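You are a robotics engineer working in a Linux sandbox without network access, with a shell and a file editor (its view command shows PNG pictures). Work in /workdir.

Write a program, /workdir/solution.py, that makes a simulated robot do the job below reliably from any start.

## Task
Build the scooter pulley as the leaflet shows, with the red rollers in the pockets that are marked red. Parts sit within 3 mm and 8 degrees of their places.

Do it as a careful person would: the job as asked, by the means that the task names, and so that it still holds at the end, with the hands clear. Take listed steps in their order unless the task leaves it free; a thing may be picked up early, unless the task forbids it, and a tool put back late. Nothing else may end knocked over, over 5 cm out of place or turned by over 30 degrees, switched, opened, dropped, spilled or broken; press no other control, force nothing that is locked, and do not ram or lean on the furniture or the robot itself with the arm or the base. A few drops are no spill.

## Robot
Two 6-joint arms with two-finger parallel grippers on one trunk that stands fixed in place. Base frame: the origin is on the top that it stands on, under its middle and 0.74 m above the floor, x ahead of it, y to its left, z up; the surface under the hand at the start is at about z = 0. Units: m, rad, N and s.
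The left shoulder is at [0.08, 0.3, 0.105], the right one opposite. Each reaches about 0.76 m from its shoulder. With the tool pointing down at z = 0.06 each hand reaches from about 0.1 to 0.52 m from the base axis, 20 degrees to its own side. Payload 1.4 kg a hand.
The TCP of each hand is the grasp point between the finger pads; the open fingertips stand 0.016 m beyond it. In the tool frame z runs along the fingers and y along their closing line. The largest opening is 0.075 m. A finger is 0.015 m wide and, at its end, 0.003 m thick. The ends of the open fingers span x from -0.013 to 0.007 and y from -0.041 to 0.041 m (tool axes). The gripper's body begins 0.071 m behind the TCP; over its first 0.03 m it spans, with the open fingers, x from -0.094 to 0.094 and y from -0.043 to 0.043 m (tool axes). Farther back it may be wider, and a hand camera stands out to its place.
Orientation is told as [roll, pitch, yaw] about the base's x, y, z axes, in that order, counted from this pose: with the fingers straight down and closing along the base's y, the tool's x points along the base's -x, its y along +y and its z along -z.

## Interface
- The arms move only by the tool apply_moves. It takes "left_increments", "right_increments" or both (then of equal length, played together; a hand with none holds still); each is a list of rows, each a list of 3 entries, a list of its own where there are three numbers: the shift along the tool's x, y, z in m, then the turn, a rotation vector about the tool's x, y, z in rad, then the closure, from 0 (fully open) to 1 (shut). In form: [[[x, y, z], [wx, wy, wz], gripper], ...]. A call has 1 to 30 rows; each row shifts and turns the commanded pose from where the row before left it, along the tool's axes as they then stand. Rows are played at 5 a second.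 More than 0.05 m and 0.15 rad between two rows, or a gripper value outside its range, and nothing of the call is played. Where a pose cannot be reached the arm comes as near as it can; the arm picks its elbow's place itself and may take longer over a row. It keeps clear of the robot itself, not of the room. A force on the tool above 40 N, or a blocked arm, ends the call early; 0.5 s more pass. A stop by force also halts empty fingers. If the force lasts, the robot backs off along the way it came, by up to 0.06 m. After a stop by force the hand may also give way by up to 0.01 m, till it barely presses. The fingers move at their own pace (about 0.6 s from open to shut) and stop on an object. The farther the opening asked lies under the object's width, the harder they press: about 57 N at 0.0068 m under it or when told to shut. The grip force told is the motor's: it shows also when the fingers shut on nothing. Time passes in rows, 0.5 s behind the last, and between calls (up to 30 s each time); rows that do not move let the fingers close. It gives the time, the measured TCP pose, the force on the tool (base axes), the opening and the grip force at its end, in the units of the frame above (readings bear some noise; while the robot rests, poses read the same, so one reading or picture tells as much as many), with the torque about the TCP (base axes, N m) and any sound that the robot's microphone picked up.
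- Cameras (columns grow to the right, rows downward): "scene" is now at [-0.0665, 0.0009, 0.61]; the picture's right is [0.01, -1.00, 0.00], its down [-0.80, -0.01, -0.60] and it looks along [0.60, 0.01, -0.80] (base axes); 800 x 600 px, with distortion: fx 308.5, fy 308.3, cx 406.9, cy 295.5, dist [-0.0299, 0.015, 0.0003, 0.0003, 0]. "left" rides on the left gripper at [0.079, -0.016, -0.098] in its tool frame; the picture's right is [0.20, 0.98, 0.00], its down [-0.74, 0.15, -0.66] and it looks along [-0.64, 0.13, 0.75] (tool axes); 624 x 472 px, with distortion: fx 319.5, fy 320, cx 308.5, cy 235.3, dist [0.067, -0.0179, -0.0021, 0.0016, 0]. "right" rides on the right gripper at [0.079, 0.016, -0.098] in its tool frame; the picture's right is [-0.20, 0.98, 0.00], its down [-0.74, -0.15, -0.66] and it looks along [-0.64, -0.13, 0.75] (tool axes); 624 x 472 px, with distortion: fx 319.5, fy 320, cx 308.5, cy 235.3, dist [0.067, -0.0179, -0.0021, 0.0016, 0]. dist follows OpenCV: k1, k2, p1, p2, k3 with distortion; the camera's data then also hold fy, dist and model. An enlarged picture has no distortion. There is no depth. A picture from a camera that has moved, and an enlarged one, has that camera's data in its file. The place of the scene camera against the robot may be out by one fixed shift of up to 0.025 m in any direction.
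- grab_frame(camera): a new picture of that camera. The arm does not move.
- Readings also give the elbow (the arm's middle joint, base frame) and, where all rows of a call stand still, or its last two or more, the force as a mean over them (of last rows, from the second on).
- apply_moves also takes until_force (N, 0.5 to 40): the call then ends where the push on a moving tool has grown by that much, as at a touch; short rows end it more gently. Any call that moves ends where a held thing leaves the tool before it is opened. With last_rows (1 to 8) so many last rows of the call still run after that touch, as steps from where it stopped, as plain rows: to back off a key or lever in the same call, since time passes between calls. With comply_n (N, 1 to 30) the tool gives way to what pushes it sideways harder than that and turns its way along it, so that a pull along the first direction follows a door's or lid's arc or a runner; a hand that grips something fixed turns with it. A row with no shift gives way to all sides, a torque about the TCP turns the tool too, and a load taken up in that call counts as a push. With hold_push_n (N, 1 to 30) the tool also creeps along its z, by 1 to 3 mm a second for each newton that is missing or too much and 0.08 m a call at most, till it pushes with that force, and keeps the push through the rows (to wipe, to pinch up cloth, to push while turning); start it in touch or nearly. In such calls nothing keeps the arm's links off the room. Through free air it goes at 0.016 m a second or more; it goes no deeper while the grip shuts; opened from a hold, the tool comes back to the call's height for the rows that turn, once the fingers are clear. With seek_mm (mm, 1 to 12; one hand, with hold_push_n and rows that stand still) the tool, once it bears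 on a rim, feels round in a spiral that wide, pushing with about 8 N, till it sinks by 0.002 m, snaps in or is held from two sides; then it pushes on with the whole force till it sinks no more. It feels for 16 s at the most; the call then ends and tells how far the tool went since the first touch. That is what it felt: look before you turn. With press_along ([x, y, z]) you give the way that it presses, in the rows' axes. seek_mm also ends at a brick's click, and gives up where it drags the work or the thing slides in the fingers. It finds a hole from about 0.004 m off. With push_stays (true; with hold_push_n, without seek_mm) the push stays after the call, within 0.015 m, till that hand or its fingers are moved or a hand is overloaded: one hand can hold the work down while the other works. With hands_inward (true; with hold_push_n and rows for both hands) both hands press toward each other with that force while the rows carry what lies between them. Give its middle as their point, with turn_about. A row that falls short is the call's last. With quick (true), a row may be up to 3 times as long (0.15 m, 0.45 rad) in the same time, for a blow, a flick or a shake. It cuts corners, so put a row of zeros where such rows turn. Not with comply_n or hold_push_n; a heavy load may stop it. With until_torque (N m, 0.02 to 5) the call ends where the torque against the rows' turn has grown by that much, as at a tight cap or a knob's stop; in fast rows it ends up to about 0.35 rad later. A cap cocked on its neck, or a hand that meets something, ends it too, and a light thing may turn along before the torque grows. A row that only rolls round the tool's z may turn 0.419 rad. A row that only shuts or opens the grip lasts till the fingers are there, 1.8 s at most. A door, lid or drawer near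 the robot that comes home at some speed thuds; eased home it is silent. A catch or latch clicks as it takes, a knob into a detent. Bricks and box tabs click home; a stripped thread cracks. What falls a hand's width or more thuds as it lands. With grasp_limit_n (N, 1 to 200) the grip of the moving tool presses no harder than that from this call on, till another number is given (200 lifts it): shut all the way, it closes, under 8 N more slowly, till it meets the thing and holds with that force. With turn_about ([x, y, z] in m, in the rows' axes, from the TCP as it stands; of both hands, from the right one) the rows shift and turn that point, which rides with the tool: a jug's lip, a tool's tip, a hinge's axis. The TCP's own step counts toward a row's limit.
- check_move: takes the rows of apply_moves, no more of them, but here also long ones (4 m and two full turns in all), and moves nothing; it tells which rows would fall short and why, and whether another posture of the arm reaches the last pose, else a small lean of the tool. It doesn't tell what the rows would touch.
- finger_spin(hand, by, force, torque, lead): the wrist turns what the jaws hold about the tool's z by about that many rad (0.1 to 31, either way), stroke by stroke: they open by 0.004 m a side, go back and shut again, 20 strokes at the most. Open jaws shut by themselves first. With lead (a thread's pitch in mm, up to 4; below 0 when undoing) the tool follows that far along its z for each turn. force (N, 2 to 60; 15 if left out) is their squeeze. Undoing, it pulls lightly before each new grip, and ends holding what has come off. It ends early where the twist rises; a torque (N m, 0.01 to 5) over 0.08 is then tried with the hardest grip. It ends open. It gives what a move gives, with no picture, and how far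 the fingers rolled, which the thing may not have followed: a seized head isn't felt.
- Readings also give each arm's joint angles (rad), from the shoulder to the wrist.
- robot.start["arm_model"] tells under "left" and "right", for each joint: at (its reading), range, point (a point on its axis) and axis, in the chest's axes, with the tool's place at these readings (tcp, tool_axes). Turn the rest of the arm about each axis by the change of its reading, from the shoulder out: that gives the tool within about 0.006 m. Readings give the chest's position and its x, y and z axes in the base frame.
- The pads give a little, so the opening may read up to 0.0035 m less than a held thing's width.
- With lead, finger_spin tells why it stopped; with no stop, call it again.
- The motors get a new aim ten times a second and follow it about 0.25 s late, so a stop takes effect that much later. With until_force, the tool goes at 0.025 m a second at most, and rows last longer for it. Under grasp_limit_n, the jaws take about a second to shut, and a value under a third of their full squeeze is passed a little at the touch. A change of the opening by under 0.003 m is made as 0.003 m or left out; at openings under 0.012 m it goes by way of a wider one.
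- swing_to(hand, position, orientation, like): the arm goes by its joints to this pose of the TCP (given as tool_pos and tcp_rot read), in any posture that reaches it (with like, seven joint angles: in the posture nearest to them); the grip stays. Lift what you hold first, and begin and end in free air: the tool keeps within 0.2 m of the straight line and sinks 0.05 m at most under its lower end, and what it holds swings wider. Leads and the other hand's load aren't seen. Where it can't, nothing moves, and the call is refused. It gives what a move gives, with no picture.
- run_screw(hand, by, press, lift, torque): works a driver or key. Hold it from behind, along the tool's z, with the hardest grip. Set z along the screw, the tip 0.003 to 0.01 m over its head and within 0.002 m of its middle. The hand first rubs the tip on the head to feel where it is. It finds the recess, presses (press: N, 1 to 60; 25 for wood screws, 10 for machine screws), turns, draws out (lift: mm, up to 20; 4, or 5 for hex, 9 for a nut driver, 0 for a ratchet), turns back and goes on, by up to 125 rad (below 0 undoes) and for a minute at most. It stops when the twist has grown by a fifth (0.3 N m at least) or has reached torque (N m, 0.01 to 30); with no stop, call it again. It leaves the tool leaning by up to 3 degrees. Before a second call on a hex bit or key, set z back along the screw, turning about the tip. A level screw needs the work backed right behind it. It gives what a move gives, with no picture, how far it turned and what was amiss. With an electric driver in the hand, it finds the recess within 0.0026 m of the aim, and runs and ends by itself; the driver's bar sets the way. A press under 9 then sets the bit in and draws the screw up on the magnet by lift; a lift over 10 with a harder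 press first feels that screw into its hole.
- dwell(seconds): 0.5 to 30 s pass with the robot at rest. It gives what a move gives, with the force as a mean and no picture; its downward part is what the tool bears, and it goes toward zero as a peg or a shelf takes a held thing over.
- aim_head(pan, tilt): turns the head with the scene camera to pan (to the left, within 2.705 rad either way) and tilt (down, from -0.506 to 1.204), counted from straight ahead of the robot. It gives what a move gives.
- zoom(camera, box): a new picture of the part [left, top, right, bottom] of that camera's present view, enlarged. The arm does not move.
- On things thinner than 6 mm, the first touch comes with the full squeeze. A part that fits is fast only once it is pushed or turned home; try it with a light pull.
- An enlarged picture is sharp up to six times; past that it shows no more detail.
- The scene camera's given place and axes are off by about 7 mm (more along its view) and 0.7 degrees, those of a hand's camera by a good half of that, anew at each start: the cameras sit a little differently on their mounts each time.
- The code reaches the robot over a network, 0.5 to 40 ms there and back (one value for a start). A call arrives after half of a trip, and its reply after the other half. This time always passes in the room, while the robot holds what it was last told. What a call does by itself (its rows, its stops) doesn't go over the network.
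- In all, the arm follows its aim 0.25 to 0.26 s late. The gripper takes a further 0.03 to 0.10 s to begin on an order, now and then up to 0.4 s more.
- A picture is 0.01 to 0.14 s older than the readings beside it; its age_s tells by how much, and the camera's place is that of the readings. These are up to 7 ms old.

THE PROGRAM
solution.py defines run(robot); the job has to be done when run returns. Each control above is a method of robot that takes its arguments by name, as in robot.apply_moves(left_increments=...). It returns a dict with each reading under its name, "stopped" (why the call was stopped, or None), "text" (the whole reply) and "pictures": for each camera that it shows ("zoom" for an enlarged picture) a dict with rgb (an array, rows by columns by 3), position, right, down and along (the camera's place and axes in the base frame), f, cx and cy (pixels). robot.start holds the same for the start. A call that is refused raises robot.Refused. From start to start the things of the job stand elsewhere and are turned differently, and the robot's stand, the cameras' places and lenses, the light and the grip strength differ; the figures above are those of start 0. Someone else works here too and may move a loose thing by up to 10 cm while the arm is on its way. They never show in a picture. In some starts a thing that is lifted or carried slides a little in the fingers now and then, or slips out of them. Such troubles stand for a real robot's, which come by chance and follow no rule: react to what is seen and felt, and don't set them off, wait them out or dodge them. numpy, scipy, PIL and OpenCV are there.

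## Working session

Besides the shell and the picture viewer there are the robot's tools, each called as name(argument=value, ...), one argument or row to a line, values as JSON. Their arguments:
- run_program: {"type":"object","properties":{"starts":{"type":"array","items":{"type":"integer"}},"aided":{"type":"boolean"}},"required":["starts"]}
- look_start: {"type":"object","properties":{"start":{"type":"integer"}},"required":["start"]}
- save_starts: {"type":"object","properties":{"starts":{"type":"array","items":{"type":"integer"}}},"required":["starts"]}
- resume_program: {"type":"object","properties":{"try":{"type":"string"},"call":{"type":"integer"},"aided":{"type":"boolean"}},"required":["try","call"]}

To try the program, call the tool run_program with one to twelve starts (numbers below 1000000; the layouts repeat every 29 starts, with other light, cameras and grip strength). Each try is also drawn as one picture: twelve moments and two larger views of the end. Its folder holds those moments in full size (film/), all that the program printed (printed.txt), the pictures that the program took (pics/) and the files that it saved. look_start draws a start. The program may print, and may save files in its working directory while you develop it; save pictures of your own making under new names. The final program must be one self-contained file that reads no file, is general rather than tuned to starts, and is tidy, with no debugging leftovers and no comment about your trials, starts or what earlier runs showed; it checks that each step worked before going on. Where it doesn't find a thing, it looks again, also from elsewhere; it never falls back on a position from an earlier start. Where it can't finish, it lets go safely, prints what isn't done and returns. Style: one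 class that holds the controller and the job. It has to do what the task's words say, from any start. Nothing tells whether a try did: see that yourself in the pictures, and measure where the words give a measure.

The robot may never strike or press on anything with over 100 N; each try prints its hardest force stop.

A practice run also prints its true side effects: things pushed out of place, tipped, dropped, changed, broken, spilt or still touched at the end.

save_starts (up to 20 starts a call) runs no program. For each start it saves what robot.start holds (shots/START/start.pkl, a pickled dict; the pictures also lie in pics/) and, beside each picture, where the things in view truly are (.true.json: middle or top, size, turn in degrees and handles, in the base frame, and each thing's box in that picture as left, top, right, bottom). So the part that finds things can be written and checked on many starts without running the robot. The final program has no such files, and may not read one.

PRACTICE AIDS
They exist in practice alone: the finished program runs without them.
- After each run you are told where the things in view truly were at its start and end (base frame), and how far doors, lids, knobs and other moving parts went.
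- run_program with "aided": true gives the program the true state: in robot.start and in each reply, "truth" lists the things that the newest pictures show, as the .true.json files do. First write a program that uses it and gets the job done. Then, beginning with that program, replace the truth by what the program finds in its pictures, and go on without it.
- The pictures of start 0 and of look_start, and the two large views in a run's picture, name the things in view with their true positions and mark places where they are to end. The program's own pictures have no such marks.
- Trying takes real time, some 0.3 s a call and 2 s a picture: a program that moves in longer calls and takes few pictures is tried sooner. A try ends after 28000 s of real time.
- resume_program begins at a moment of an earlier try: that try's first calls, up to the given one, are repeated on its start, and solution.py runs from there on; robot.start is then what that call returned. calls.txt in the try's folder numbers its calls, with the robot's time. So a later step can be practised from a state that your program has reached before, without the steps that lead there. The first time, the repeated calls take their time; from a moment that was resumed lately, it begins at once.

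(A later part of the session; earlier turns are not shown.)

```bash
cd /workdir && cat src/60_class.py
```

```text
# ---------------------------------------------------------------- the controller and the job

class PulleyBuilder:
    def __init__(self, robot):
        self.robot = robot
        self.state = robot.start
        self.scene = view_of(robot.start["pictures"]["scene"])
        self.arms = [self.new_arm(name) for name in SIDE]
        self.random = np.random.default_rng(0)
        self.sheave = self.board = self.leaflet = self.working = self.lost_at = None
        self.sheave_shape = sheave_shape()
        self.open_seats = []
        self.built = []
        self.lying = []

    def new_arm(self, name):
        view, tool = view_of(self.state["pictures"][name]), told_pose(self.state, name)
        return Record(name=name, view=view, eye=inv(tool) @ view.told, command=tool, closure=0.0, held=None,
                      errors=np.zeros(len(ERROR_SPREADS)), calibrated=False, adrift=False,
                      bias=np.zeros(6), lag=np.array([0.0045, 0.013, 0.007, 0.0055, 0.007, 0.005]))

    # ------------------------------------------------------------ moving

    def angles(self, arm):
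        return told_angles(self.state, arm.name)

    def tool(self, arm):
        return tool_at(arm, self.angles(arm))

    def gap(self, arm):
        return self.state[arm.name + "_finger_gap"]

    def other(self, arm):
        return self.arms[arm is self.arms[0]]

    def play(self, arm, aims):
        """Commands rows of joint angles."""
        aims = np.clip(aims, LOWEST + 0.006, HIGHEST - 0.006)
        for first in range(0, len(aims), 30):
            rows = []
            for T in forward(arm.name, aims[first:first + 30]):
                step, arm.command = between(arm.command, T), T
                rows.append([step[:3].tolist(), step[3:].tolist(), arm.closure])
            self.state = self.robot.apply_moves(**{arm.name + "_increments": rows})
            if self.state["stopped"] or "out of reach" in self.state["text"]:
                arm.command, arm.bias, arm.adrift = forward(arm.name, self.angles(arm)), np.zeros(6), True
                raise RuntimeError(f"a move ended early: {self.state['stopped'] or 'out of reach'}")

    def settle(self, arm):
        """Rows add up small errors; a swing on the spot ties the robot's command to the one kept here."""
        angles = np.clip(self.angles(arm), LOWEST + 0.01, HIGHEST - 0.01)
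        T = forward(arm.name, angles)
        turn = Rotation.from_matrix(T[:3, :3] @ TOOL[:3, :3].T).as_euler("xyz")
        try:
            self.state = self.robot.swing_to(hand=arm.name, position=T[:3, 3].tolist(), orientation=turn.tolist(),
                                             like=as_told(angles, arm.name))
        except self.robot.Refused:
            if not arm.adrift:
                return
        arm.command, arm.bias, arm.adrift = T, np.zeros(6), False

    def aim(self, arm):
        return inverse(arm.name, arm.command)[0]

    def move(self, arm, legs, learn=0.0):
        """Moves through legs of (angles, stride, via). Each joint is aimed past its goal by what friction holds back.

        learn is the share of the miss at the end that is made up for in the moves to come.
        """
        at, aims = self.angles(arm), []
        for goal, stride, via in legs:
            way = goal - (at if via is None else curve(at, via, goal, np.array([[0.8]]))[0])
            heading = np.sign(way) * (np.abs(way) > arm.lag / 3)
            aims += aims[-1:]
            aims += list(paced(arm.name, aims[-1] if aims else self.aim(arm), goal + arm.bias + arm.lag * heading, stride, via))
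            at = goal
        self.play(arm, aims)
        arm.bias += learn * np.clip(at - self.angles(arm), -0.03, 0.03)

    def set_gap(self, arm, gap):
        arm.closure = float(np.clip(1 - gap / 0.075, 0, 1))

    def grip(self, arm, gap):
        self.set_gap(arm, gap)
        self.play(arm, [self.aim(arm)] * 2)

    def pillars(self, without):
        things = [part_pillars(part.kind, part.T) for part in self.lying if part is not without]
        things += [part_pillars(part.kind, self.sheave @ part.T) - [0, 0, 0, 0.005 * (part.kind.shape is RED.shape)]
                   for part in self.built]
        return np.concatenate(things + [carried(self.sheave, SHEAVE_PILLARS), carried(self.board, BOARD_PILLARS)])

    def bumps(self):
        return np.r_[self.pillars(None), carried(self.board, HOLDERS)]

    def clearance(self, arm, angles, gap, without=None, load=None):
        """How far the arm stays from everything but the part named; load: balls that the hand carries.

        The other arm doesn't count while it is the one at work: it is parked before this one moves.
        """
        links, hand = arm_balls(arm, angles, gap)
        if load is not None:
            hand = np.concatenate([hand, carried(tool_at(arm, angles), load)], -2)
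        whole, other = np.concatenate([links, hand], -2), self.other(arm)
        foot = pose(None, arm.errors[18:])
        stands = carried(foot, [[0, 0, 0.05, 0.055], [0.06, 0.3, 0.13, 0.055], [0.06, -0.3, 0.13, 0.055]])
        ground = BOARD_TOP * (self.board is None or on_board(self.board, hand[..., :3], hand[..., 3:] + 0.002))
        apart = [(hand[..., 2] - hand[..., 3] - ground).min(-1),
                 off_pillars(hand, stands),
                 off_pillars(whole, carried(foot, [[-0.01, 0, 0.7, 0.05]])),
                 off_balls(hand, links[..., :8, :])]
        if other is not self.working:
            apart += [off_balls(whole, np.concatenate(arm_balls(other, self.angles(other), self.gap(other)))) - 0.02]
        if self.leaflet is not None:
            apart += [off_pillars(hand, self.pillars(without)), off_leaflet(whole, self.leaflet)]
        return np.min(apart, 0)

    def at_cruise(self, arm, angles):
        """The angles as far up toward the cruising height as the arm goes freely."""
        climb = CRUISE - tool_at(arm, angles)[2, 3]
        options = np.array([lifted(arm.name, angles, share * max(climb, 0), tilt)
                            for share in (1, 0.6, 0.3, 0) for tilt in (2, 0, 4)])
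        free = np.minimum(self.clearance(arm, options, self.gap(arm)), 0.01)
        return options[np.argmax(free - (inverse(arm.name, forward(arm.name, options))[1] < 0.015))]

    def way_between(self, arm, start, end):
        """Angles to pass through, so that the arm keeps clear and the hand stays near the straight line."""
        gap = max(self.gap(arm), 0.075 * (1 - arm.closure))
        load = arm.held and load_balls(arm.held.kind, arm.held.T)
        shares = np.linspace(0, 1, 21)[:, None]
        ends = forward(arm.name, np.array([start, end]))[:, :3, 3]
        straight = ends[0] + shares * (ends[1] - ends[0])
        via, spread = (start + end) / 2, 0.05 + 0.2 * min(np.abs(end - start).max(), 1.5)
        for attempt in range(12):
            vias = via + spread * 0.8 ** attempt * np.r_[np.zeros((1, 6)), self.random.normal(size=(30, 6))]
            angles = curve(start, vias, end, shares)
            T = forward(arm.name, angles)
            free = self.clearance(arm, angles, gap, load=load)
            outside = np.maximum(LOWEST + 0.02 - angles, angles - HIGHEST + 0.02).max(-1)
            outside = np.maximum(outside, 0.02 - inverse(arm.name, T)[1]).clip(0)
            stray = np.linalg.norm(T[..., :3, 3] - straight, axis=-1).max(-1)
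            cost = (3000 * (0.025 - free).clip(0) ** 2 + 30 * outside).sum(-1) + 4 * stray
            cost += 0.3 * np.linalg.norm(vias - (start + end) / 2, axis=-1)
            best = np.argmin(cost)
            via = vias[best]
            clear = free[best].min() > min(0.012, free[best, [0, -1]].min() - 0.002) and not outside[best, 1:-1].any()
            if clear and (attempt > 2 or stray[best] < 0.02):
                return via
        if free[best].min() < min(0.002, free[best, 0] - 0.001):
            raise RuntimeError("there is no clear way for the arm")
        return via

    def rise(self, arm):
        self.move(arm, [(self.at_cruise(arm, self.angles(arm)), 0.02, None)])
        self.settle(arm)

    def travel(self, arm, goal):
        """Up, across and down to the goal's angles."""
        if arm.adrift:
            self.rise(arm)
        start, end = self.at_cruise(arm, self.angles(arm)), self.at_cruise(arm, goal)
        via = self.way_between(arm, start, end)
        self.move(arm, [(start, 0.02, None), (end, 0.03 if arm.held else 0.045, via)])
        self.settle(arm)
        if np.abs(goal - end).max() > 1e-4:
            self.move(arm, [(goal, 0.012, None)])

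    def skim(self, arm, route, goal, tilt):
        """Angles that take the held part along a route as low as the arm clears everything; None where it can't.

        On the way the tool tilts outward by up to tilt, which keeps it in reach.
        """
        load, balls = arm.held.T[:3, 3], load_balls(arm.held.kind, arm.held.T)
        lengths = np.linalg.norm(np.diff(route, axis=0), axis=1)
        count = int(lengths.sum() / 0.008) + 10
        route, run = resampled(route, lengths, count), np.linspace(0, lengths.sum(), count)
        via = (self.angles(arm) + goal) / 2 - [0, tilt, 0, 0, 0, 0]
        postures = curve(self.angles(arm), via, goal, np.r_[[[0]], eased(count - 1)])
        heights = np.arange(0.02, 0.15, 0.004)
        angles, room = bearing_load(arm, postures, load, np.stack([np.insert(route, 2, height, 1) for height in heights]))
        free = np.array([self.clearance(arm, level, self.gap(arm), load=balls) for level in angles]) > SKIM
        free &= off_pillars(carried(tool_at(arm, angles), balls), carried(self.board, HOLDERS)) > SKIM / 3
        lowest = heights[np.argmax(free, 0)]
        apart = (np.abs(run - run[:, None]) - 0.008).clip(0)
        angles, room = bearing_load(arm, postures, load, np.c_[route, (lowest - 1.5 * apart).max(1)])
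        if room.min() > 0.005 and self.clearance(arm, angles, self.gap(arm), load=balls).min() > SKIM / 2:
            return angles
        return None

    def carry(self, arm, goal):
        """Brings the held part to the goal's angles slowly and low, so that little happens if it slips out."""
        if arm.adrift:
            self.settle(arm)
        ends = np.array([(tool_at(arm, angles) @ arm.held.T)[:2, 3] for angles in (self.angles(arm), goal)])
        routes = open_route(self.board, self.bumps(), *ends, arm.held.kind.size), ends
        for way in (self.skim(arm, route, goal, tilt) for route in routes for tilt in (0, 0.15, 0.3)):
            if way is not None:
                self.follow(arm, np.r_[[self.angles(arm)], way, [goal]])
                self.settle(arm)
                return
        self.travel(arm, goal)

    def follow(self, arm, way):
        """Moves along a line of angles at a slow and even pace."""
        T = forward(arm.name, way)
        rows = np.maximum(np.linalg.norm(np.diff(T[:, :3, 3], axis=0), axis=1) / 0.009, turn_between(T[1:], T[:-1]) / 0.09)
        way = resampled(way, rows, int(rows.sum()) + 3)
        self.play(arm, (way + arm.bias + arm.lag * np.tanh(np.gradient(way, axis=0) / 0.002))[1:])

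    def land(self, arm, goal, near=0.0012, hop=0.013):
        """Comes down on the goal's angles from a little above, till the readings agree."""
        for _ in range(4):
            self.move(arm, [(run_up(arm.name, goal, hop), 0.01, None), (goal, 0.006, None)], learn=0.4)
            miss = (self.tool(arm) - tool_at(arm, goal))[:3, 3]
            if np.linalg.norm(miss * [1, 1, 0.4]) < near:
                break

    def park(self, arm):
        """Folds the arm where it neither hides the board from the scene camera nor is near it."""
        now = self.angles(arm)
        options = np.array([[turn, shoulder, elbow, -shoulder - elbow - 0.35, 0, 0] for turn in np.arange(-2, 2.1, 0.2)
                            for shoulder, elbow in ((-0.6, 0.6), (-0.3, 0.5), (-0.05, 0.45))])
        cost = 0.02 * np.abs(options - now).sum(1) + 100 * (0.04 - self.clearance(arm, options, self.gap(arm))).clip(0)
        if self.board is not None:
            balls = np.concatenate(arm_balls(arm, options, self.gap(arm)), -2)
            spots = board_spots(self.board, 0.03)
            cost += 10 * in_shade(self.scene.camera[:3, 3], spots, balls).mean(1)
            cost -= 2 * np.linalg.norm(balls[..., None, :2] - spots[:, :2], axis=-1).min(-1).mean(-1) - options[:, 1]
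        goal = options[np.argmin(cost)]
        if np.abs(goal - now).max() > 0.1:
            self.travel(arm, goal)
        if arm is self.working:
            self.working = None

    def park_both(self):
        for arm in sorted(self.arms, key=lambda arm: arm is not self.working):
            self.park(arm)

    # ------------------------------------------------------------ looking

    def zoom(self, camera, wide, points):
        """An enlarged picture that holds the points (camera's axes)."""
        pixels = np.clip(project(wide, points), 0, wide.size)
        low, high = pixels.min(0), pixels.max(0)
        half = wide.size / 2 * np.clip(((high - low) / wide.size).max(), 1 / 6, 0.9)
        middle = np.clip((low + high) / 2, half, wide.size - half)
        box = [int(edge) for edge in np.r_[middle - half, middle + half]]
        return view_of(self.robot.zoom(camera=camera, box=box)["pictures"]["zoom"])

    def scene_look(self, points):
        view = self.zoom("scene", self.scene, apply(inv(self.scene.camera), points))
        view.camera = self.scene.camera
        return view

    def hand_look(self, arm, points):
        camera = self.tool(arm) @ arm.eye
        view = self.zoom(arm.name, arm.view, apply(inv(camera), points))
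        view.camera, view.screens = camera, apply(inv(arm.eye), fingers_shape(self.gap(arm)).faces)
        return view

    def find_sheave(self):
        """Finds the sheave, its marks, the board and the leaflet with the scene camera."""
        for place in grey_discs(self.scene, BOARD_TOP + 0.02, 5):
            view = self.scene_look(ball_round(place, 0.07))
            guesses = [pose(rz(yaw), place - 0.02 * UP) for yaw in np.radians(range(0, 120, 5))]
            fits = best_fit(view, self.sheave_shape, guesses, 0.02, keep=4, height=0.03, shift=0.03, tilt=0.02)
            fit = max(fits, key=lambda f: f.share)
            marked = marked_pockets(view, fit.seen)
            if fit.share < 0.45 or len(marked) != RED.count:
                continue
            drop = (BOARD_TOP - fit.T[2, 3]) * UP
            self.scene.camera = shifted(self.scene.camera, drop)
            self.sheave = pose(rz(yaw_of(fit.T)), fit.T[:3, 3] + drop)
            self.sheave_shape, self.open_seats = sheave_shape(marked), seats_of(marked)
            self.board = levelled(find_board(self.scene, self.sheave).T, BOARD_TOP)
            self.leaflet = levelled(find_leaflet(self.scene, self.board).T, 0)
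            return True
        return False

    def missing(self, kind):
        return sum(s.kind is kind for s in self.open_seats) - sum(part.kind is kind for part in self.lying)
< truncated lines 282-287 >
..., 0.7 * max(other.size, kind.size)] for T, other in things]
        if kind is RED:
            balls += [np.r_[mark, 0.006] for mark in apply(self.sheave, arc(0.05, 0.023, count=6))]
        if kind.colour is None:
            balls.append(np.r_[apply(self.sheave, 0.02 * UP), 0.052])
        balls = carried(inv(view.camera), np.reshape(balls, (-1, 4)))
        return (np.linalg.norm(np.cross(balls[:, :3], unit(rays(view, pixel))), axis=1) < balls[:, 3]).any()

    def levels_under(self, view, kind, pixel):
        """The heights of what may bear a part that is seen at this pixel: the table, the board or the pulley."""
        tops = [0.031] if self.plate() else [0.043, 0.028] if kind is PLATE else [0.0225, 0.017, 0.01]
        return [BOARD_TOP * on_board(self.board, onto_level(view, view.camera, pixel, BOARD_TOP + 0.008)[0])] + [
            BOARD_TOP + top for top in tops if self.on_sheave(onto_level(view, view.camera, pixel, BOARD_TOP + top + 0.008)[0])]

    def identify(self, view, kind, pixel, rests):
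        """The best fit of a part at this pixel. The pulley's own edges flatter a grey part that is fitted on it."""
        fits = []
        for level in self.levels_under(view, kind, pixel):
            fits.append(tumbled(view, kind, spot(view, kind, pixel, rests, level), level))
            fits[-1].quality -= 0.12 * (kind.colour is None and self.on_sheave(fits[-1].T[:3, 3]))
        return favourite(fits, 1)

    def on_sheave(self, point):
        return np.linalg.norm(point[:2] - self.sheave[:2, 3]) < 0.05

    def plate(self):
        return next((part for part in self.built if part.kind is PLATE), None)

    def solids(self, parts):
        """The faces of parts, in the sheave's frame."""
        return [shape(apply(part.T, part.kind.shape.faces)) for part in parts]

    def screened(self, view):
        """The view, told of the pulley and of the leaflet that stand in its way."""
        faces = np.r_[apply(self.sheave, joined(self.sheave_shape, *self.solids(self.built)).faces),
                      apply(self.leaflet, fan(LEAFLET.lines[:, 0]).faces)]
        return Record(**{**vars(view), "screens": np.r_[view.screens, apply(inv(view.camera), faces)]})

    def gather(self, views, kind, margin=0.0):
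        """Adds the parts of a kind that pictures show lying about to the map."""
        for rests in [[way] for way in kind.rests] if kind is BOSS else [kind.rests]:
            found = []
            for view in map(self.screened, views if self.missing(kind) else []):
                pixels = []
                for pixel in candidates(view, kind, self.board, rests, margin):
                    place = onto_level(view, view.camera, pixel, BOARD_TOP + 0.012)[0]
                    whole = inside(view, project(view, apply(inv(view.camera), ball_round(place, kind.size)))).all()
                    if whole and not self.known(view, kind, pixel):
                        pixels.append(pixel)
                found += [(self.identify(view, kind, pixel, rests), view) for pixel in pixels[:kind.count + 4]]
            for fit, view in sorted(found, key=lambda pair: -pair[0].quality):
                new = not self.known(view, kind, project(view, fit.seen[:3, 3]))
                if new and fit.quality > kind.enough and self.missing(kind) > 0:
                    self.lying.append(Record(kind=kind, T=fit.T, quality=fit.quality))

    def survey(self):
        """Maps the parts on the board with the scene camera."""
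        self.park_both()
        self.lying = [part for part in self.lying if self.on_sheave(part.T[:3, 3])]
        views = [self.scene_look(apply(self.board, [[x + dx, y, 0.01] for dx in (-0.13, 0.13) for y in (-0.15, 0.15)]))
                 for x in (-0.24, 0, 0.24)]
        for kind in (PLATE, RED, YELLOW, SHOE, BOSS):
            self.gather(views, kind)

    def search(self, kind):
        """Looks for parts that aren't on the map: on the board and round it, then with the hands' cameras.

        While one of the kind is at hand, the hands look only at the pulley, where a stray part would be in the way.
        """
        if self.working:
            self.survey()
        for cell in board_spots(self.board, 0.3, ASTRAY):
            if self.missing(kind) and inside(self.scene, project(self.scene, apply(inv(self.scene.camera), cell))):
                self.gather([self.scene_look(cell + arc(0.2, 0, count=8))], kind, ASTRAY)
        if self.missing(kind) and kind.colour is None and self.lost_at is not None:
            self.comb(kind, self.lost_at)
        cells = board_spots(self.board, 0.12, ASTRAY / 2)
        balls = np.concatenate([part for arm in self.arms for part in arm_balls(arm, self.angles(arm), self.gap(arm))])
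        unseen = np.mean([in_shade(self.scene.camera[:3, 3], cells + shift, balls) for shift in arc(0.05, 0, count=6)], 0)
        far = np.linalg.norm(cells - (self.sheave[:3, 3] if self.lost_at is None else self.lost_at), axis=1)
        for k, cell in enumerate([apply(self.sheave, 0.02 * UP), *cells[np.argsort(far - 0.3 * unseen)]]):
            if not self.missing(kind) or k and self.at_hand(kind):
                return
            arm = self.visit(cell)
            if arm:
                self.gather([self.hand_look(arm, cell + arc(0.1, 0, count=8))], kind, ASTRAY)
        if not self.at_hand(kind):
            raise RuntimeError(f"no {kind.name} is to be seen")

    def comb(self, kind, middle):
        """Looks closely for a grey part round the point where it was lost; on the pulley it doesn't stand out."""
        arm = self.visit(middle)
        if arm:
            view = self.screened(self.hand_look(arm, ball_round(middle, kind.size + 0.05)))
            spots = middle + np.r_[[0 * UP], arc(0.02, 0, count=6)[1:], arc(0.04, 0, count=12)[1:]]
            fit = favourite([self.identify(view, kind, pixel, kind.rests)
                             for pixel in project(view, apply(inv(view.camera), spots))], 1)
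            if fit.quality > kind.enough:
                self.lying.append(Record(kind=kind, T=fit.T))

    def stations(self, arm, middle, roll, tilt=0.1, lean=0.0, back=0.2):
        """Angles, the least tilted first, from which the hand's camera sees a point and the arm keeps clear."""
        bearing = np.arctan2(middle[1] - LINKS[0, 1] * SIDE[arm.name], middle[0] - LINKS[0, 0])
        options = []
        for more in np.arange(0, 0.8, 0.1):
            R = rz(bearing) @ ry(-tilt - more) @ rx(lean) @ upright(roll)
            T = pose(R, middle - R @ (arm.eye[:3, 3] + back * unit(np.array([-0.42, 0.1 * SIDE[arm.name], 0.9]))))
            options.append(shifted(T, max(0, back - 0.09 - T[2, 3]) * UP))
        angles, room = angles_for(arm, np.array(options))
        return angles[(room > 0.05) & (self.clearance(arm, angles, 0.075) > 0.015)]

    def visit(self, middle):
        """Brings a hand's camera to where it sees a point; gives the arm, if one gets there."""
        for arm in sorted(self.arms, key=lambda arm: (arm is not self.working, not arm.calibrated)):
            options = np.concatenate([self.stations(arm, middle, roll)[:1] for roll in np.arange(-1.5, 1.6, 0.5)])
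            if len(options):
                self.engage(arm)
                self.set_gap(arm, 0.075)
                self.travel(arm, min(options, key=lambda angles: np.abs(angles - self.angles(arm)).sum()))
                return arm
        return None

    def calibrate(self, arm):
        """Learns where the camera sits by the fingers and how the joints are off, from sights of the sheave."""
        self.set_gap(arm, 0.075)
        if self.other(arm).calibrated:
            arm.errors[18:] = self.other(arm).errors[18:]
        middle, sights = apply(self.sheave, 0.02 * UP), []
        whole = joined(self.sheave_shape, *self.solids(self.built))
        for stance in ((0, 0.1, 0, 0.215), (1.1, 0, 0.2, 0.19), (1.7, 0.35, -0.1, 0.19),
                       (-0.3, 0.4, 0, 0.19), (-1.1, 0, -0.2, 0.19), (-1.7, 0.35, 0.1, 0.19)):
            for angles in self.stations(arm, middle, *stance)[:1]:
                self.travel(arm, angles)
                view = self.hand_look(arm, np.r_[ball_round(middle, 0.065 if sights else 0.09), self.fingertips(arm)])
                if not sights:
                    self.find_fingers(arm, view)
                fit = best_slide(view, whole, self.sheave, 0.02 if sights else 0.06)
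                if fit.share > 0.45:
                    sights.append((self.angles(arm), fit.seen))
                    arm.errors = calibrated(arm, sights, levelled(self.sheave, BOARD_TOP))
        if len(sights) < 3:
            raise RuntimeError("the hand's camera does not find the sheave")
        arm.calibrated = True

    def fingertips(self, arm):
        half = self.gap(arm) / 2 + 0.012
        return apply(self.tool(arm), [[-0.01, y, z] for y in (-half, half) for z in (-0.015, 0.02)])

    def find_fingers(self, arm, view):
        fingers = fingers_shape(self.gap(arm))
        seen, _ = slide_search(view, fingers, inv(arm.eye), 0.012)
        fit = fit_pose(view, fingers, seen, loose(0.005, 0.005), spreads=(0.002, 0.0012, 0.0007, 0.0004, 0.00025))
        if fit.share > 0.4:
            arm.eye = inv(fit.T)
            view.camera, view.screens = self.tool(arm) @ arm.eye, apply(fit.T, fingers.faces)

    # ------------------------------------------------------------ planning

    def pose_costs(self, arm, T, gap, heights, without=None):
        """How awkward tool poses are, together with the way up from them; infinite where they can't be used."""
        flat = T.reshape(-1, 4, 4)
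        cost = np.full(len(flat), np.inf)
        angles, room = angles_for(arm, flat)
        open_to = np.nonzero((room > 0.025) & (flat[:, 2, 2] < -0.33))[0]
        if len(open_to):
            above = np.array([lifted(arm.name, angles[open_to], height, tilt) for height, tilt in heights])
            room = np.minimum(room[open_to], inverse(arm.name, forward(arm.name, above))[1].min(0))
            free = self.clearance(arm, above, gap, without).min(0)
            cost[open_to] = np.where((room > 0.025) & (free > -0.001), 1.5 * (slant(arm, flat[open_to]) - 0.45) ** 2
                                     + 2 * (1 - room / 0.12).clip(0) + 3 * (1 - free / 0.004).clip(0), np.inf)
        return cost.reshape(T.shape[:-2])

    def pick_costs(self, arm, part, T, gap):
        return self.pose_costs(arm, T, gap, ((0, 0), (0.012, 2), (HOVER, 2)), part) + self.detour(arm, T)

    def place_poses(self, kind, seats, grasps, height):
        """Tool poses by grasp, seat and turn of the part."""
        targets = np.array([shifted(self.sheave @ s.T, height(s) * UP) for s in seats])
        return targets[:, None] @ kind.alike @ grasps[:, None, None]

    def place_costs(self, arm, kind, seats, grasps, width):
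        T = self.place_poses(kind, seats, grasps, lambda s: s.release + 0.002)
        rise = max(seats[0].entry - seats[0].release, 0.015 * (kind is PLATE))
        cost = self.pose_costs(arm, T, width + 0.005, ((0, 0), (rise + 0.004, 0), (rise + 0.02, 2)))
        return cost + (kind is SHOE) * 250 * (slant(arm, T) - 0.9).clip(0) ** 2

    def detour(self, arm, T):
        """A cost for how far tool poses are turned from the present one."""
        return turn_between(T, self.tool(arm)) * 0.1 + turn_between(T, self.tool(arm)).clip(0, 0.4)

    def direct_plans(self, arm, parts):
        """For each part, the least awkward way to take it straight to a seat."""
        kind = parts[0].kind
        grasps, width = grasps_of(kind)
        placing = self.place_costs(arm, kind, self.seats_for(kind), grasps, width).min((1, 2))
        for part in parts:
            T = part.T @ kind.alike @ grasps[:, None]
            cost = self.pick_costs(arm, part, T, width + SPARE_GAP["fit"]) + placing[:, None]
            yield cheapest(arm, part, T, cost, width, "fit")

    def relay_plans(self, arm, parts):
        """Ways to pick a part up, so as to set it down where and how it can be taken to a seat."""
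        for part in parts:
            for T, width in carrying_grasps(part):
                cost = self.pick_costs(arm, part, T, width + SPARE_GAP["relay"]) + righting_costs(part.kind, inv(part.T) @ T)
                yield cheapest(arm, part, T, cost + RELAY_COST, width, "relay")

    def freeing_plans(self, arm, parts):
        """Ways to get a small part out of a tight place: as deep, and across as narrow a side, as can be."""
        for part in parts:
            for T, width in pinching_grasps(part) if part.kind is not PLATE else []:
                above = T[:, 2] @ np.r_[FINGERTIP, 1] - part.T[2, 3]
                cost = self.pick_costs(arm, part, T, width + SPARE_GAP["free"]) + 1000 * above + 400 * width
                yield cheapest(arm, part, T, cost, width, "free")

    def plan(self, arms, parts):
        """The best way to pick up one of these parts."""
        plans = []
        for ways, limit in ((self.direct_plans, RELAY_COST), (self.relay_plans, np.inf), (self.freeing_plans, np.inf)):
            plans += [plan for arm in arms for plan in ways(arm, parts)]
            best = min(plans, key=lambda plan: plan.cost)
            if best.cost < limit:
                return best
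        raise RuntimeError(f"the {parts[0].kind.name} is out of reach")

    def resting_pose(self, arm):
        """Where and how to set the held part down on the board, so that it is best picked up again."""
        held, kind, count = arm.held, arm.held.kind, 3000
        spots = board_spots(self.board, 0.015)
        free = beside_pillars(spots, self.bumps())
        spots = spots[(free > kind.size + 0.02) & on_board(self.board, spots, -kind.size - 0.015)]
        ways = self.random.choice(kind.rests, count)
        poses = axis_turns(2, self.random.uniform(0, 2 * np.pi, count)) @ np.array([pose(way.R) for way in ways])
        poses = poses @ self.random.choice(kind.alike, count)
        heights = np.array([way.height * (kind is not PLATE) for way in ways])
        poses[:, :3, 3] = self.random.choice(spots, count) + heights[:, None] * UP
        T = poses @ inv(held.T)
        usable = np.nonzero((np.abs(T[:, 2, 1]) < 0.25) & (T[:, 2, 2] < -0.33) & (angles_for(arm, T)[1] > 0.05))[0][:400]
        cost = self.pose_costs(arm, T[usable], held.width + 0.006, ((0.001, 0), (HOVER, 2)))
        cost += [6 * quarter_turns(kind, ways[k]) + 3 * np.linalg.norm((poses[k] - self.sheave)[:2, 3]) for k in usable]
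        order = np.argsort(cost)[:min(np.isfinite(cost).sum(), 30)]
        if not len(order):
            return held.source
        parts = [Record(kind=kind, T=poses[usable[k]]) for k in order]
        onward = np.min([[plan.cost for plan in self.direct_plans(either, parts)] for either in self.arms], 0)
        return parts[np.argmin(0.5 * cost[order] + np.minimum(onward, 20))].T

    def seats_for(self, kind):
        return [place for place in self.open_seats if place.kind is kind]
```

```bash
cd /workdir && cat src/40_finding.py src/55_grasps.py
```

```text
# ---------------------------------------------------------------- finding things in a picture
# view.camera is the camera's pose in the room, view.screens are the faces known to stand in the way.

def colour_mask(view, colour, distance):
    """The pixels of a colour; a roller's brass core and its pale glint, at that distance, are filled in."""
    if colour not in view.slopes:
        r, g, b = np.moveaxis(np.log(cv2.GaussianBlur(view.rgb.astype(np.float32), (0, 0), 0.7) + 10), -1, 0)
        gaps = np.ones((2 * int(0.0045 * view.f[0] / distance) + 1,) * 2, np.uint8)
        if colour == "red":
            mask = (r - g > 0.62) & (g - b < 0.55 * (r - g))
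            mask = cv2.morphologyEx(mask.astype(np.uint8), cv2.MORPH_CLOSE, gaps) & (r - b > 0.35)
        elif colour == "yellow":
            mask = (g - b > 0.78) & (r - g < 0.45 * (g - b))
            mask = cv2.morphologyEx(mask.astype(np.uint8), cv2.MORPH_CLOSE, gaps) & (g - b > 0.4)
        else:
            mask = (b - r > 0.42) & (b - g > 0.2)
        view.slopes[colour] = mask.astype(np.uint8)
    return view.slopes[colour]


def painted(view, faces):
    """The pixels that faces, given in the camera's axes, cover."""
    mask = np.zeros(view.rgb.shape[:2], np.uint8)
    corners = np.round(16 * project(view, faces[(faces[:, :, 2] > 0.005).all(1)])).astype(np.int32)
    for triangle in corners:
        cv2.fillConvexPoly(mask, triangle, 1, shift=4)
    return mask


def colour_match(view, kind, T):
    """How well, from 0 to 1, a part at T (camera's axes) and the patch of its colour cover each other."""
    body = painted(view, apply(T, kind.shape.faces))
    near = cv2.dilate(body, np.ones((3, 3), np.uint8), iterations=int(0.003 * view.f[0] / T[2, 3]) + 1)
    rows, columns = np.nonzero(near)
    pick = slice(None, None, len(rows) // 1500 + 1)
    rows, columns = rows[pick], columns[pick]
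    if len(rows) < 10:
        return 0.0
    coloured, covered = colour_mask(view, kind.colour, T[2, 3])[rows, columns] > 0, body[rows, columns] > 0
    sight, rgb = unit(rays(view, np.c_[columns, rows])), view.rgb[rows, columns] + 10.0
    maybe_hidden, surely_hidden = (hidden(sight * (np.linalg.norm(T[:3, 3]) - share * kind.size), view.screens)
                                   for share in (0.3, 1.1))
    coloured |= covered & (kind is SHOE) & (rgb[:, 2] > 1.1 * rgb[:, 0])
    shown = coloured | ~maybe_hidden & (rgb.max(1) > 50)
    return ((coloured & covered) * (1 - 0.5 * surely_hidden)).sum() / max(((coloured | covered) & shown).sum(), 1)


def level_prior(T, shift=0.01, height=0.002, tilt=0.01, yaw=0.3):
    """Information, for nudges of T (room's axes), that it stays on its level."""
    turn = np.kron(np.eye(2), T[:3, :3])
    return turn.T @ loose([shift, shift, height], [tilt, tilt, yaw]) @ turn


def level_search(view, s, T, reach, step, grid=0.0007):
    """Shifts a shape on its level (room's axes), up to reach each way: the best score and its pose."""
    into = inv(view.camera)
    points, along = seen_outline(view, s, into @ T, view.screens, step)
    if len(points) < 12:
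        return 0.0, T
    scale = view.f[0] / (into @ T)[2, 3]
    grid = max(1.2 / scale, grid)
    line = np.arange(-reach, reach + grid / 2, grid)
    shifts = np.stack(np.meshgrid(line, line, [0]), -1).reshape(-1, 3)
    pixels, normals = pixels_and_normals(view, into @ T, points, along)
    flow = np.stack([project(view, apply(into @ shifted(T, d), points)) - pixels for d in 1e-3 * np.eye(3)], 1) / 1e-3
    score = edge_score(view, grid * scale, pixels[:, None] + shifts @ flow, normals)
    return float(score.max()), shifted(T, shifts[np.argmax(score)])


def fit_in_room(view, s, T, prior, coarse=0.0012):
    """fit_pose for a pose in the room's axes; the result also holds the pose in the camera's axes."""
    seen = inv(view.camera) @ T
    step = max(0.0008, 1.5 * seen[2, 3] / view.f[0])
    fit = fit_pose(view, s, seen, prior, view.screens, np.geomspace(coarse, 0.00022, 4 + (coarse > 0.0015)), step)
    fit.seen, fit.T = fit.T, view.camera @ fit.T
    return fit


def best_fit(view, s, guesses, reach, keep=3, **level):
    """Fits of the guesses whose outlines suit the picture best after a search on their level."""
    step = max(0.0012, np.ptp(s.faces[..., 0]) / 30)
    ranked = sorted((level_search(view, s, T, reach, step) for T in guesses), key=lambda found: -found[0])
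    return [fit_in_room(view, s, T, level_prior(T, **level), 0.0016) for _, T in ranked[:keep]]


def best_slide(view, s, T, reach):
    """A fit for a camera whose own pose is known only roughly."""
    slides = []
    for yaw in np.array([-2, -1, 0, 1, 2]) * (0.02 + reach):
        seen = inv(view.camera) @ T @ pose(rz(yaw))
        slides += [slide_search(view, s, pose(seen[:3, :3], seen[:3, 3] * (1 + more * reach)), reach, None, 0.004, 0.0012)
                   for more in (-1.6, -0.8, 0, 0.8, 1.6)]
    fits = [fit_in_room(view, s, view.camera @ seen, loose(0.02, 0.1), 0.0025)
            for seen, _ in sorted(slides, key=lambda found: -found[1])[:4]]
    return max(fits, key=lambda fit: fit.share)


def rate(view, kind, fit):
    """Gives a fit its quality: from its edges and, for coloured parts, from its colour."""
    fit.quality = fit.share
    if kind.colour and fit.count:
        fit.quality = np.sqrt(fit.share) * colour_match(view, kind, fit.seen) ** 2
    return fit


def favourite(fits, lead=1.1):
    """The first of the fits, unless another is better by that factor."""
    best = max(fits, key=lambda fit: fit.quality)
    return best if best.quality > lead * fits[0].quality else fits[0]


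def spot(view, kind, pixel, rests, level):
    """The best fit of a part that lies, in any of its ways, on a level at about this pixel."""
    fits = []
    for way in rests:
        middle = onto_level(view, view.camera, pixel, level + way.height)[0]
        guesses = [pose(rz(yaw) @ way.R, middle) for yaw in way.yaws]
        for fit in best_fit(view, kind.shape, guesses, 0.003 if kind.colour else 0.012, height=0.002):
            rate(view, kind, fit).quality -= 0.04 * (way is not kind.rests[0])
            fits.append(fit)
    return max(fits, key=lambda fit: fit.quality)


def tumbled(view, kind, fit, level):
    """The fit, or a better one of the part lying askew on that level."""
    tilts = [rot(axis) for tilt in (0.17, 0.45) for axis in arc(tilt, 0, count=7)[1:]]
    for turns in (tilts if kind is PLATE else [*tilts, *Rotation.random(90, 0).as_matrix()], tilts, tilts):
        if not 0.3 * kind.enough < fit.quality < 0.65:
            break
        guesses, pixel = [], project(view, fit.seen[:3, 3])
        for R in [np.eye(3), *turns] @ fit.T[:3, :3]:
            guesses.append(pose(R, onto_level(view, view.camera, pixel, level - (kind.shape.faces @ R[2]).min())[0]))
        fits = best_fit(view, kind.shape, guesses, 0.004, keep=len(guesses) // 15 + 3, height=0.002, tilt=0.2)
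        fit, before = favourite([fit] + [rate(view, kind, other) for other in fits]), fit
        if fit is before:
            break
    return fit


def on_board(board, points, margin=0.0):
    return np.all(np.abs(apply(inv(board), points)[..., :2]) < BOARD_HALF + margin, -1)


def board_spots(board, apart, margin=0.0):
    """The middles of cells that cover the board and a margin round it."""
    x, y = (np.linspace(-half, half, 2 * int(np.ceil(2 * half / apart)) + 1)[1::2] for half in BOARD_HALF + margin)
    return apply(board, np.stack(np.meshgrid(x, y, [0]), -1).reshape(-1, 3))


def from_above(view, image, middle, reach, grid):
    """An image as it lies on the level of middle: the cells' places and what they show."""
    line = np.arange(-reach, reach, grid)
    places = middle + np.stack(np.meshgrid(line, line, [0]), -1)[:, :, 0]
    there = apply(inv(view.camera), places)
    pixels = project(view, there)
    return places, sample(image, pixels), inside(view, pixels) & (there[..., 2] > 0.5 * np.abs(there[..., :2]).max(-1))


def peaks(places, score, apart, count):
    """The places of the highest scores that lie some cells apart."""
    top = (score == cv2.dilate(score, np.ones((2 * apart + 1,) * 2, np.uint8))) & (score > 0)
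    return places[top][np.argsort(-score[top])[:count]]


def grey_discs(view, level, count):
    """Places where something grey, of the size of the sheave or the plate, has light wood round it."""
    grid = 0.004
    wood = view.rgb[..., 1].astype(np.float32) - view.rgb[..., 2]
    places, wood, shown = from_above(view, wood, np.array([0.3, 0, level]), 0.7, grid)
    middle = cv2.filter2D(wood, -1, (lambda disc: disc / disc.sum())(cv2.circle(np.zeros((21, 21)), (10, 10), 10, 1, -1)))
    wood = cv2.blur(wood, (5, 5))
    ring = [np.roll(wood, tuple(np.round(d[:2]).astype(int)), (0, 1)) for d in arc(0.072 / grid, 0, count=12)[1:]]
    return peaks(places, (np.percentile(ring, 35, axis=0) - middle).astype(np.float32) * shown, 10, count)


def candidates(view, kind, board, rests, margin):
    """Pixels at which such a part may lie on the board or within a margin round it."""
    into = inv(view.camera)
    if kind is PLATE:
        places = grey_discs(view, BOARD_TOP + 0.008, 3)
    elif kind is BOSS:
        cells = board_spots(board, 0.06, margin)
        cells = cells[inside(view, project(view, apply(into, cells)))]
        found = [level_search(view, kind.shape, pose(rz(yaw) @ way.R, cell + way.height * UP), 0.042, 0.003, 0.0012)
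                 for way in rests for yaw in way.yaws for cell in cells]
        places = np.reshape([T[:3, 3] for _, T in sorted(found, key=lambda f: -f[0])], (-1, 3))
    else:
        distance = apply(into, onto_level(view, view.camera, view.size / 2, BOARD_TOP))[0, 2]
        mask = cv2.morphologyEx(colour_mask(view, kind.colour, distance), cv2.MORPH_CLOSE, np.ones((5, 5), np.uint8))
        stats = cv2.connectedComponentsWithStats(mask)[2]
        places = onto_level(view, view.camera, stats[:, :2] + (stats[:, 2:4] - 1) / 2, BOARD_TOP + 0.008)
        area = stats[:, 4] * (apply(into, places)[:, 2] / view.f[0] / kind.size) ** 2
        places = places[(area > 0.5) & (area < 5)]
    places = apply(into, places[on_board(board, places, margin)])
    return project(view, places[~hidden(places, view.screens, 0.05)])


def marked_pockets(view, seen):
    """Which of the six pockets have a red mark on the rim."""
    marks = apply(seen, arc(0.0495, 0.0244, count=6)[:6])
    r, g, _ = sample(cv2.blur(np.log(view.rgb.astype(np.float32) + 10), (3, 3)), project(view, marks)[None])[0].T
    return [k for k in range(6) if r[k] - g[k] > np.min(r - g) + 0.4]


def find_board(view, sheave):
    """The board's pose; its fixture holds the sheave a little off its middle."""
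    guesses = [pose(rz(yaw), sheave[:3, 3]) @ pose(None, [0, 0.02, 0]) for yaw in np.radians(np.arange(0, 360, 1.5))]
    _, T = max((level_search(view, BOARD, T, 0.005, 0.012) for T in guesses), key=lambda found: found[0])
    return fit_in_room(view, BOARD, T, level_prior(T, height=0.003), 0.006)


def find_leaflet(view, board):
    """The pose of the leaflet's stand, which is behind the board."""
    guesses = [board @ pose(rz(yaw), [x, 0.26, -BOARD_TOP]) for x in np.arange(-0.2, 0.21, 0.04) for yaw in (-0.04, 0, 0.04)]
    _, T = max((level_search(view, LEAFLET, T, 0.025, 0.01) for T in guesses), key=lambda found: found[0])
    return fit_in_room(view, LEAFLET, T, level_prior(T, height=0.003), 0.006)


# ---------------------------------------------------------------- grasps and seats

FINGERTIP = np.array([-0.0046, 0, 0.0158])
PITCHES = np.radians(np.arange(-49, 50, 7))
HOVER = 0.03
CRUISE = 0.11
SKIM = 0.008
ASTRAY = 0.2
PLATE_HEIGHT = 0.0285
RELAY_COST = 4.0
SPARE_GAP = {"fit": 0.012, "relay": 0.01, "free": 0.007}


def grasp(yaw, pitch, height):
    """The tool's pose over a part's origin, with the middle of the fingertips at that height."""
    R = upright(yaw) @ ry(pitch)
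    return pose(R, height * UP - R @ FINGERTIP)


def grasps_of(kind):
    """The tool's poses in a part's frame (but for the turns that leave the part as it is), and the width held."""
    if kind is BOSS:
        return np.array([grasp(0, pitch, 0.004) for pitch in PITCHES]), 0.024
    if kind is PLATE:
        return np.array([grasp(yaw, pitch, 0.007 + 0.004 * abs(pitch))
                         for yaw in np.radians(range(0, 120, 12)) for pitch in PITCHES]), 0.026
    if kind is SHOE:
        return np.array([grasp(yaw, pitch, 0.0005 + 0.003 * abs(pitch)) for yaw in (0, np.pi) for pitch in PITCHES]), 0.016
    return np.array([pose(rx(np.pi / 2)) @ shifted(grasp(0, 0, -0.0005), [0.001, 0, 0])]), 0.014


def carrying_grasps(part):
    """Tool poses (room's axes) that take a part any way it lies, though not fit for its seat: pairs of poses and width."""
    kind, turns = part.kind, (part.T @ part.kind.alike)[:, :3, :3]
    middle = apply(part.T, 0.011 * UP * (kind is PLATE))
    ground = apply(part.T, kind.shape.faces)[..., 2].min() + 0.003 * (kind is PLATE)
    families = []
    for line, width in kind.spans:
        lines = np.r_[turns @ line, -turns @ line]
        lines = lines[np.abs(lines[:, 2]) < 0.2]
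        poses = []
        for yaw in np.unique(np.round(np.arctan2(-lines[:, 0], lines[:, 1]) / 0.03)) * 0.03:
            for pitch in np.radians(np.arange(-70, 71, 7)):
                T = shifted(grasp(yaw, pitch, 0), middle) @ pose(None, 0.003 * UP)
                corner = apply(T, FINGERTIP)[2] - 0.0066 * abs(np.sin(pitch))
                poses.append(shifted(T, max(ground + 0.002 - corner, 0) * UP))
        families += [(np.array(poses), width / 1000)] * bool(poses)
    return families


def pinching_grasps(part):
    """Tool poses (room's axes) that take as much of a part as stands out of a tight place: pairs of poses and width."""
    corners = apply(part.T, part.kind.shape.faces)
    for yaw in np.radians(range(0, 360, 10)):
        poses = [shifted(grasp(yaw, pitch, height), part.T[:3, 3]) for height in (-0.003, 0, 0.003, 0.005) for pitch in PITCHES]
        yield np.array(poses), np.ptp(corners @ upright(yaw)[:, 1])


def quarter_turns(kind, way):
    """How many quarter turns a way to lie is from the one in which the part is picked up for its seat."""
    return round(np.arccos(np.clip(way.R[2] @ kind.rests[0].R[2], -1, 1)) / (np.pi / 2))


def righting_costs(kind, grasps):
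    """How far from its proper way to lie a part stays when it is set down from these grasps (part's frame)."""
    costs = []
    for way in kind.rests:
        ups = way.R[2] @ kind.alike[:, :3, :3]
        tilt = np.arccos(np.clip(-grasps[:, :3, 2] @ ups.T, -1, 1))
        level = np.abs(grasps[:, :3, 1] @ ups.T) < 0.25
        costs.append(np.where(level & (tilt < 0.87), 2 * tilt ** 2 + 6 * quarter_turns(kind, way), 15 + tilt).min(1))
    return np.min(costs, 0)


def slant(arm, T):
    """How far from straight down the hand's camera looks at the fingertips, for tool poses T."""
    return np.arccos(T[..., 2, :3] @ unit(arm.eye[:3, 3] - FINGERTIP))


def cheapest(arm, part, T, cost, width, purpose):
    """The plan to take a part at the cheapest of the tool poses T; an arm that is yet to be calibrated costs more."""
    best = np.unravel_index(np.argmin(cost), cost.shape)
    return Record(cost=cost[best] + 1.5 * (not arm.calibrated), arm=arm, part=part, grasp=inv(part.T) @ T[best],
                  width=width, purpose=purpose)


def seat(kind, turn, radii, heights, slack, play, R=None):
    """A part's place in the sheave's frame, at a turn in degrees; all lengths in mm.

    radii: where the part's origin goes in and where it ends.
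    heights: where it is lined up, where the seat has caught it, where it is let go and where it ends.
    slack: the shifts outward, sideways and up and the three turns (degrees) that pass in lining it up.
    play: how far the part may be taken to lie off its end, sideways and in height, when it is looked at.
    """
    axes = pose(rz(np.radians(turn))) @ pose(None, [radii[0] / 1000, 0, 0])
    entry, caught, release, home = np.array(heights) / 1000
    return Record(kind=kind, axes=axes, T=axes @ pose(R), entry=entry, caught=caught, release=release,
                  home=axes @ pose(R, [(radii[1] - radii[0]) / 1000, 0, home]), play=np.array(play) / 1000,
                  slack=np.r_[np.array(slack[:3]) / 1000, np.radians(slack[3:])])


def seats_of(marked):
    seats = [seat(BOSS, 0, (0, 0), (43.2, 34, 28, 14), (0.7, 0.7, 9, 2, 2, 90), (0.1, 4))]
    seats += [seat(RED if k in marked else YELLOW, 60 * k, (27.5, 25.4), (33.1, 28.2, 25.2, 19), (2, 0.7, 9, 3, 90, 3),
                   (2, 1), rx(np.pi / 2)) for k in range(6)]
    seats += [seat(PLATE, 30, (0, 0), (29.5, 29.5, 29.5, 28.5), (0.35, 0.35, 1.8, 1.5, 1.5, 0.35), (2, 0.6))]
    return seats + [seat(SHOE, turn, (37.5, 40.5), (53, 36.2, 33.8, 34), (1.8, 0.7, 9, 2.5, 3, 2.5), (1, 4))
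                    for turn in (30, 150, 270)]


def off_seat(place, target, T):
    """Where a part at T (sheave's frame) is, and how it is turned from its target, in the seat's axes."""
    into = inv(place.axes)
    return np.r_[(into @ T)[:3, 3], into[:3, :3] @ rotvec(T[:3, :3] @ target[:3, :3].T)]


def seated(place, T):
    """Whether a part at T (sheave's frame) sits in its seat."""
    turn = turn_between(T @ place.kind.alike, place.home).min()
    return np.linalg.norm((T - place.home)[:3, 3].clip([-1, -1, 0])) < 0.0028 and turn < np.radians(9)


def notch_offset(plate, place):
    """How far outward and sideways the plate's notch lies from the middle of a shoe's seat."""
    notches = apply(inv(place.home) @ plate, arc(0.0405, 0, count=3))[:, :2]
    return notches[np.argmin(np.hypot(*notches.T))]


def notch_fits(plate, place):
    outward, sideways = notch_offset(plate, place)
    return outward < 0.0009 and abs(sideways) < 0.0012


def load_balls(kind, held):
    """The balls of a held part in the tool's frame."""
    if kind is PLATE:
        return carried(held, np.c_[np.r_[arc(0.041, 0, count=16), arc(0.02, 0, count=6)], np.full(24, 0.006)])
    return carried(held, [[0, 0, 0, kind.size]])
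```

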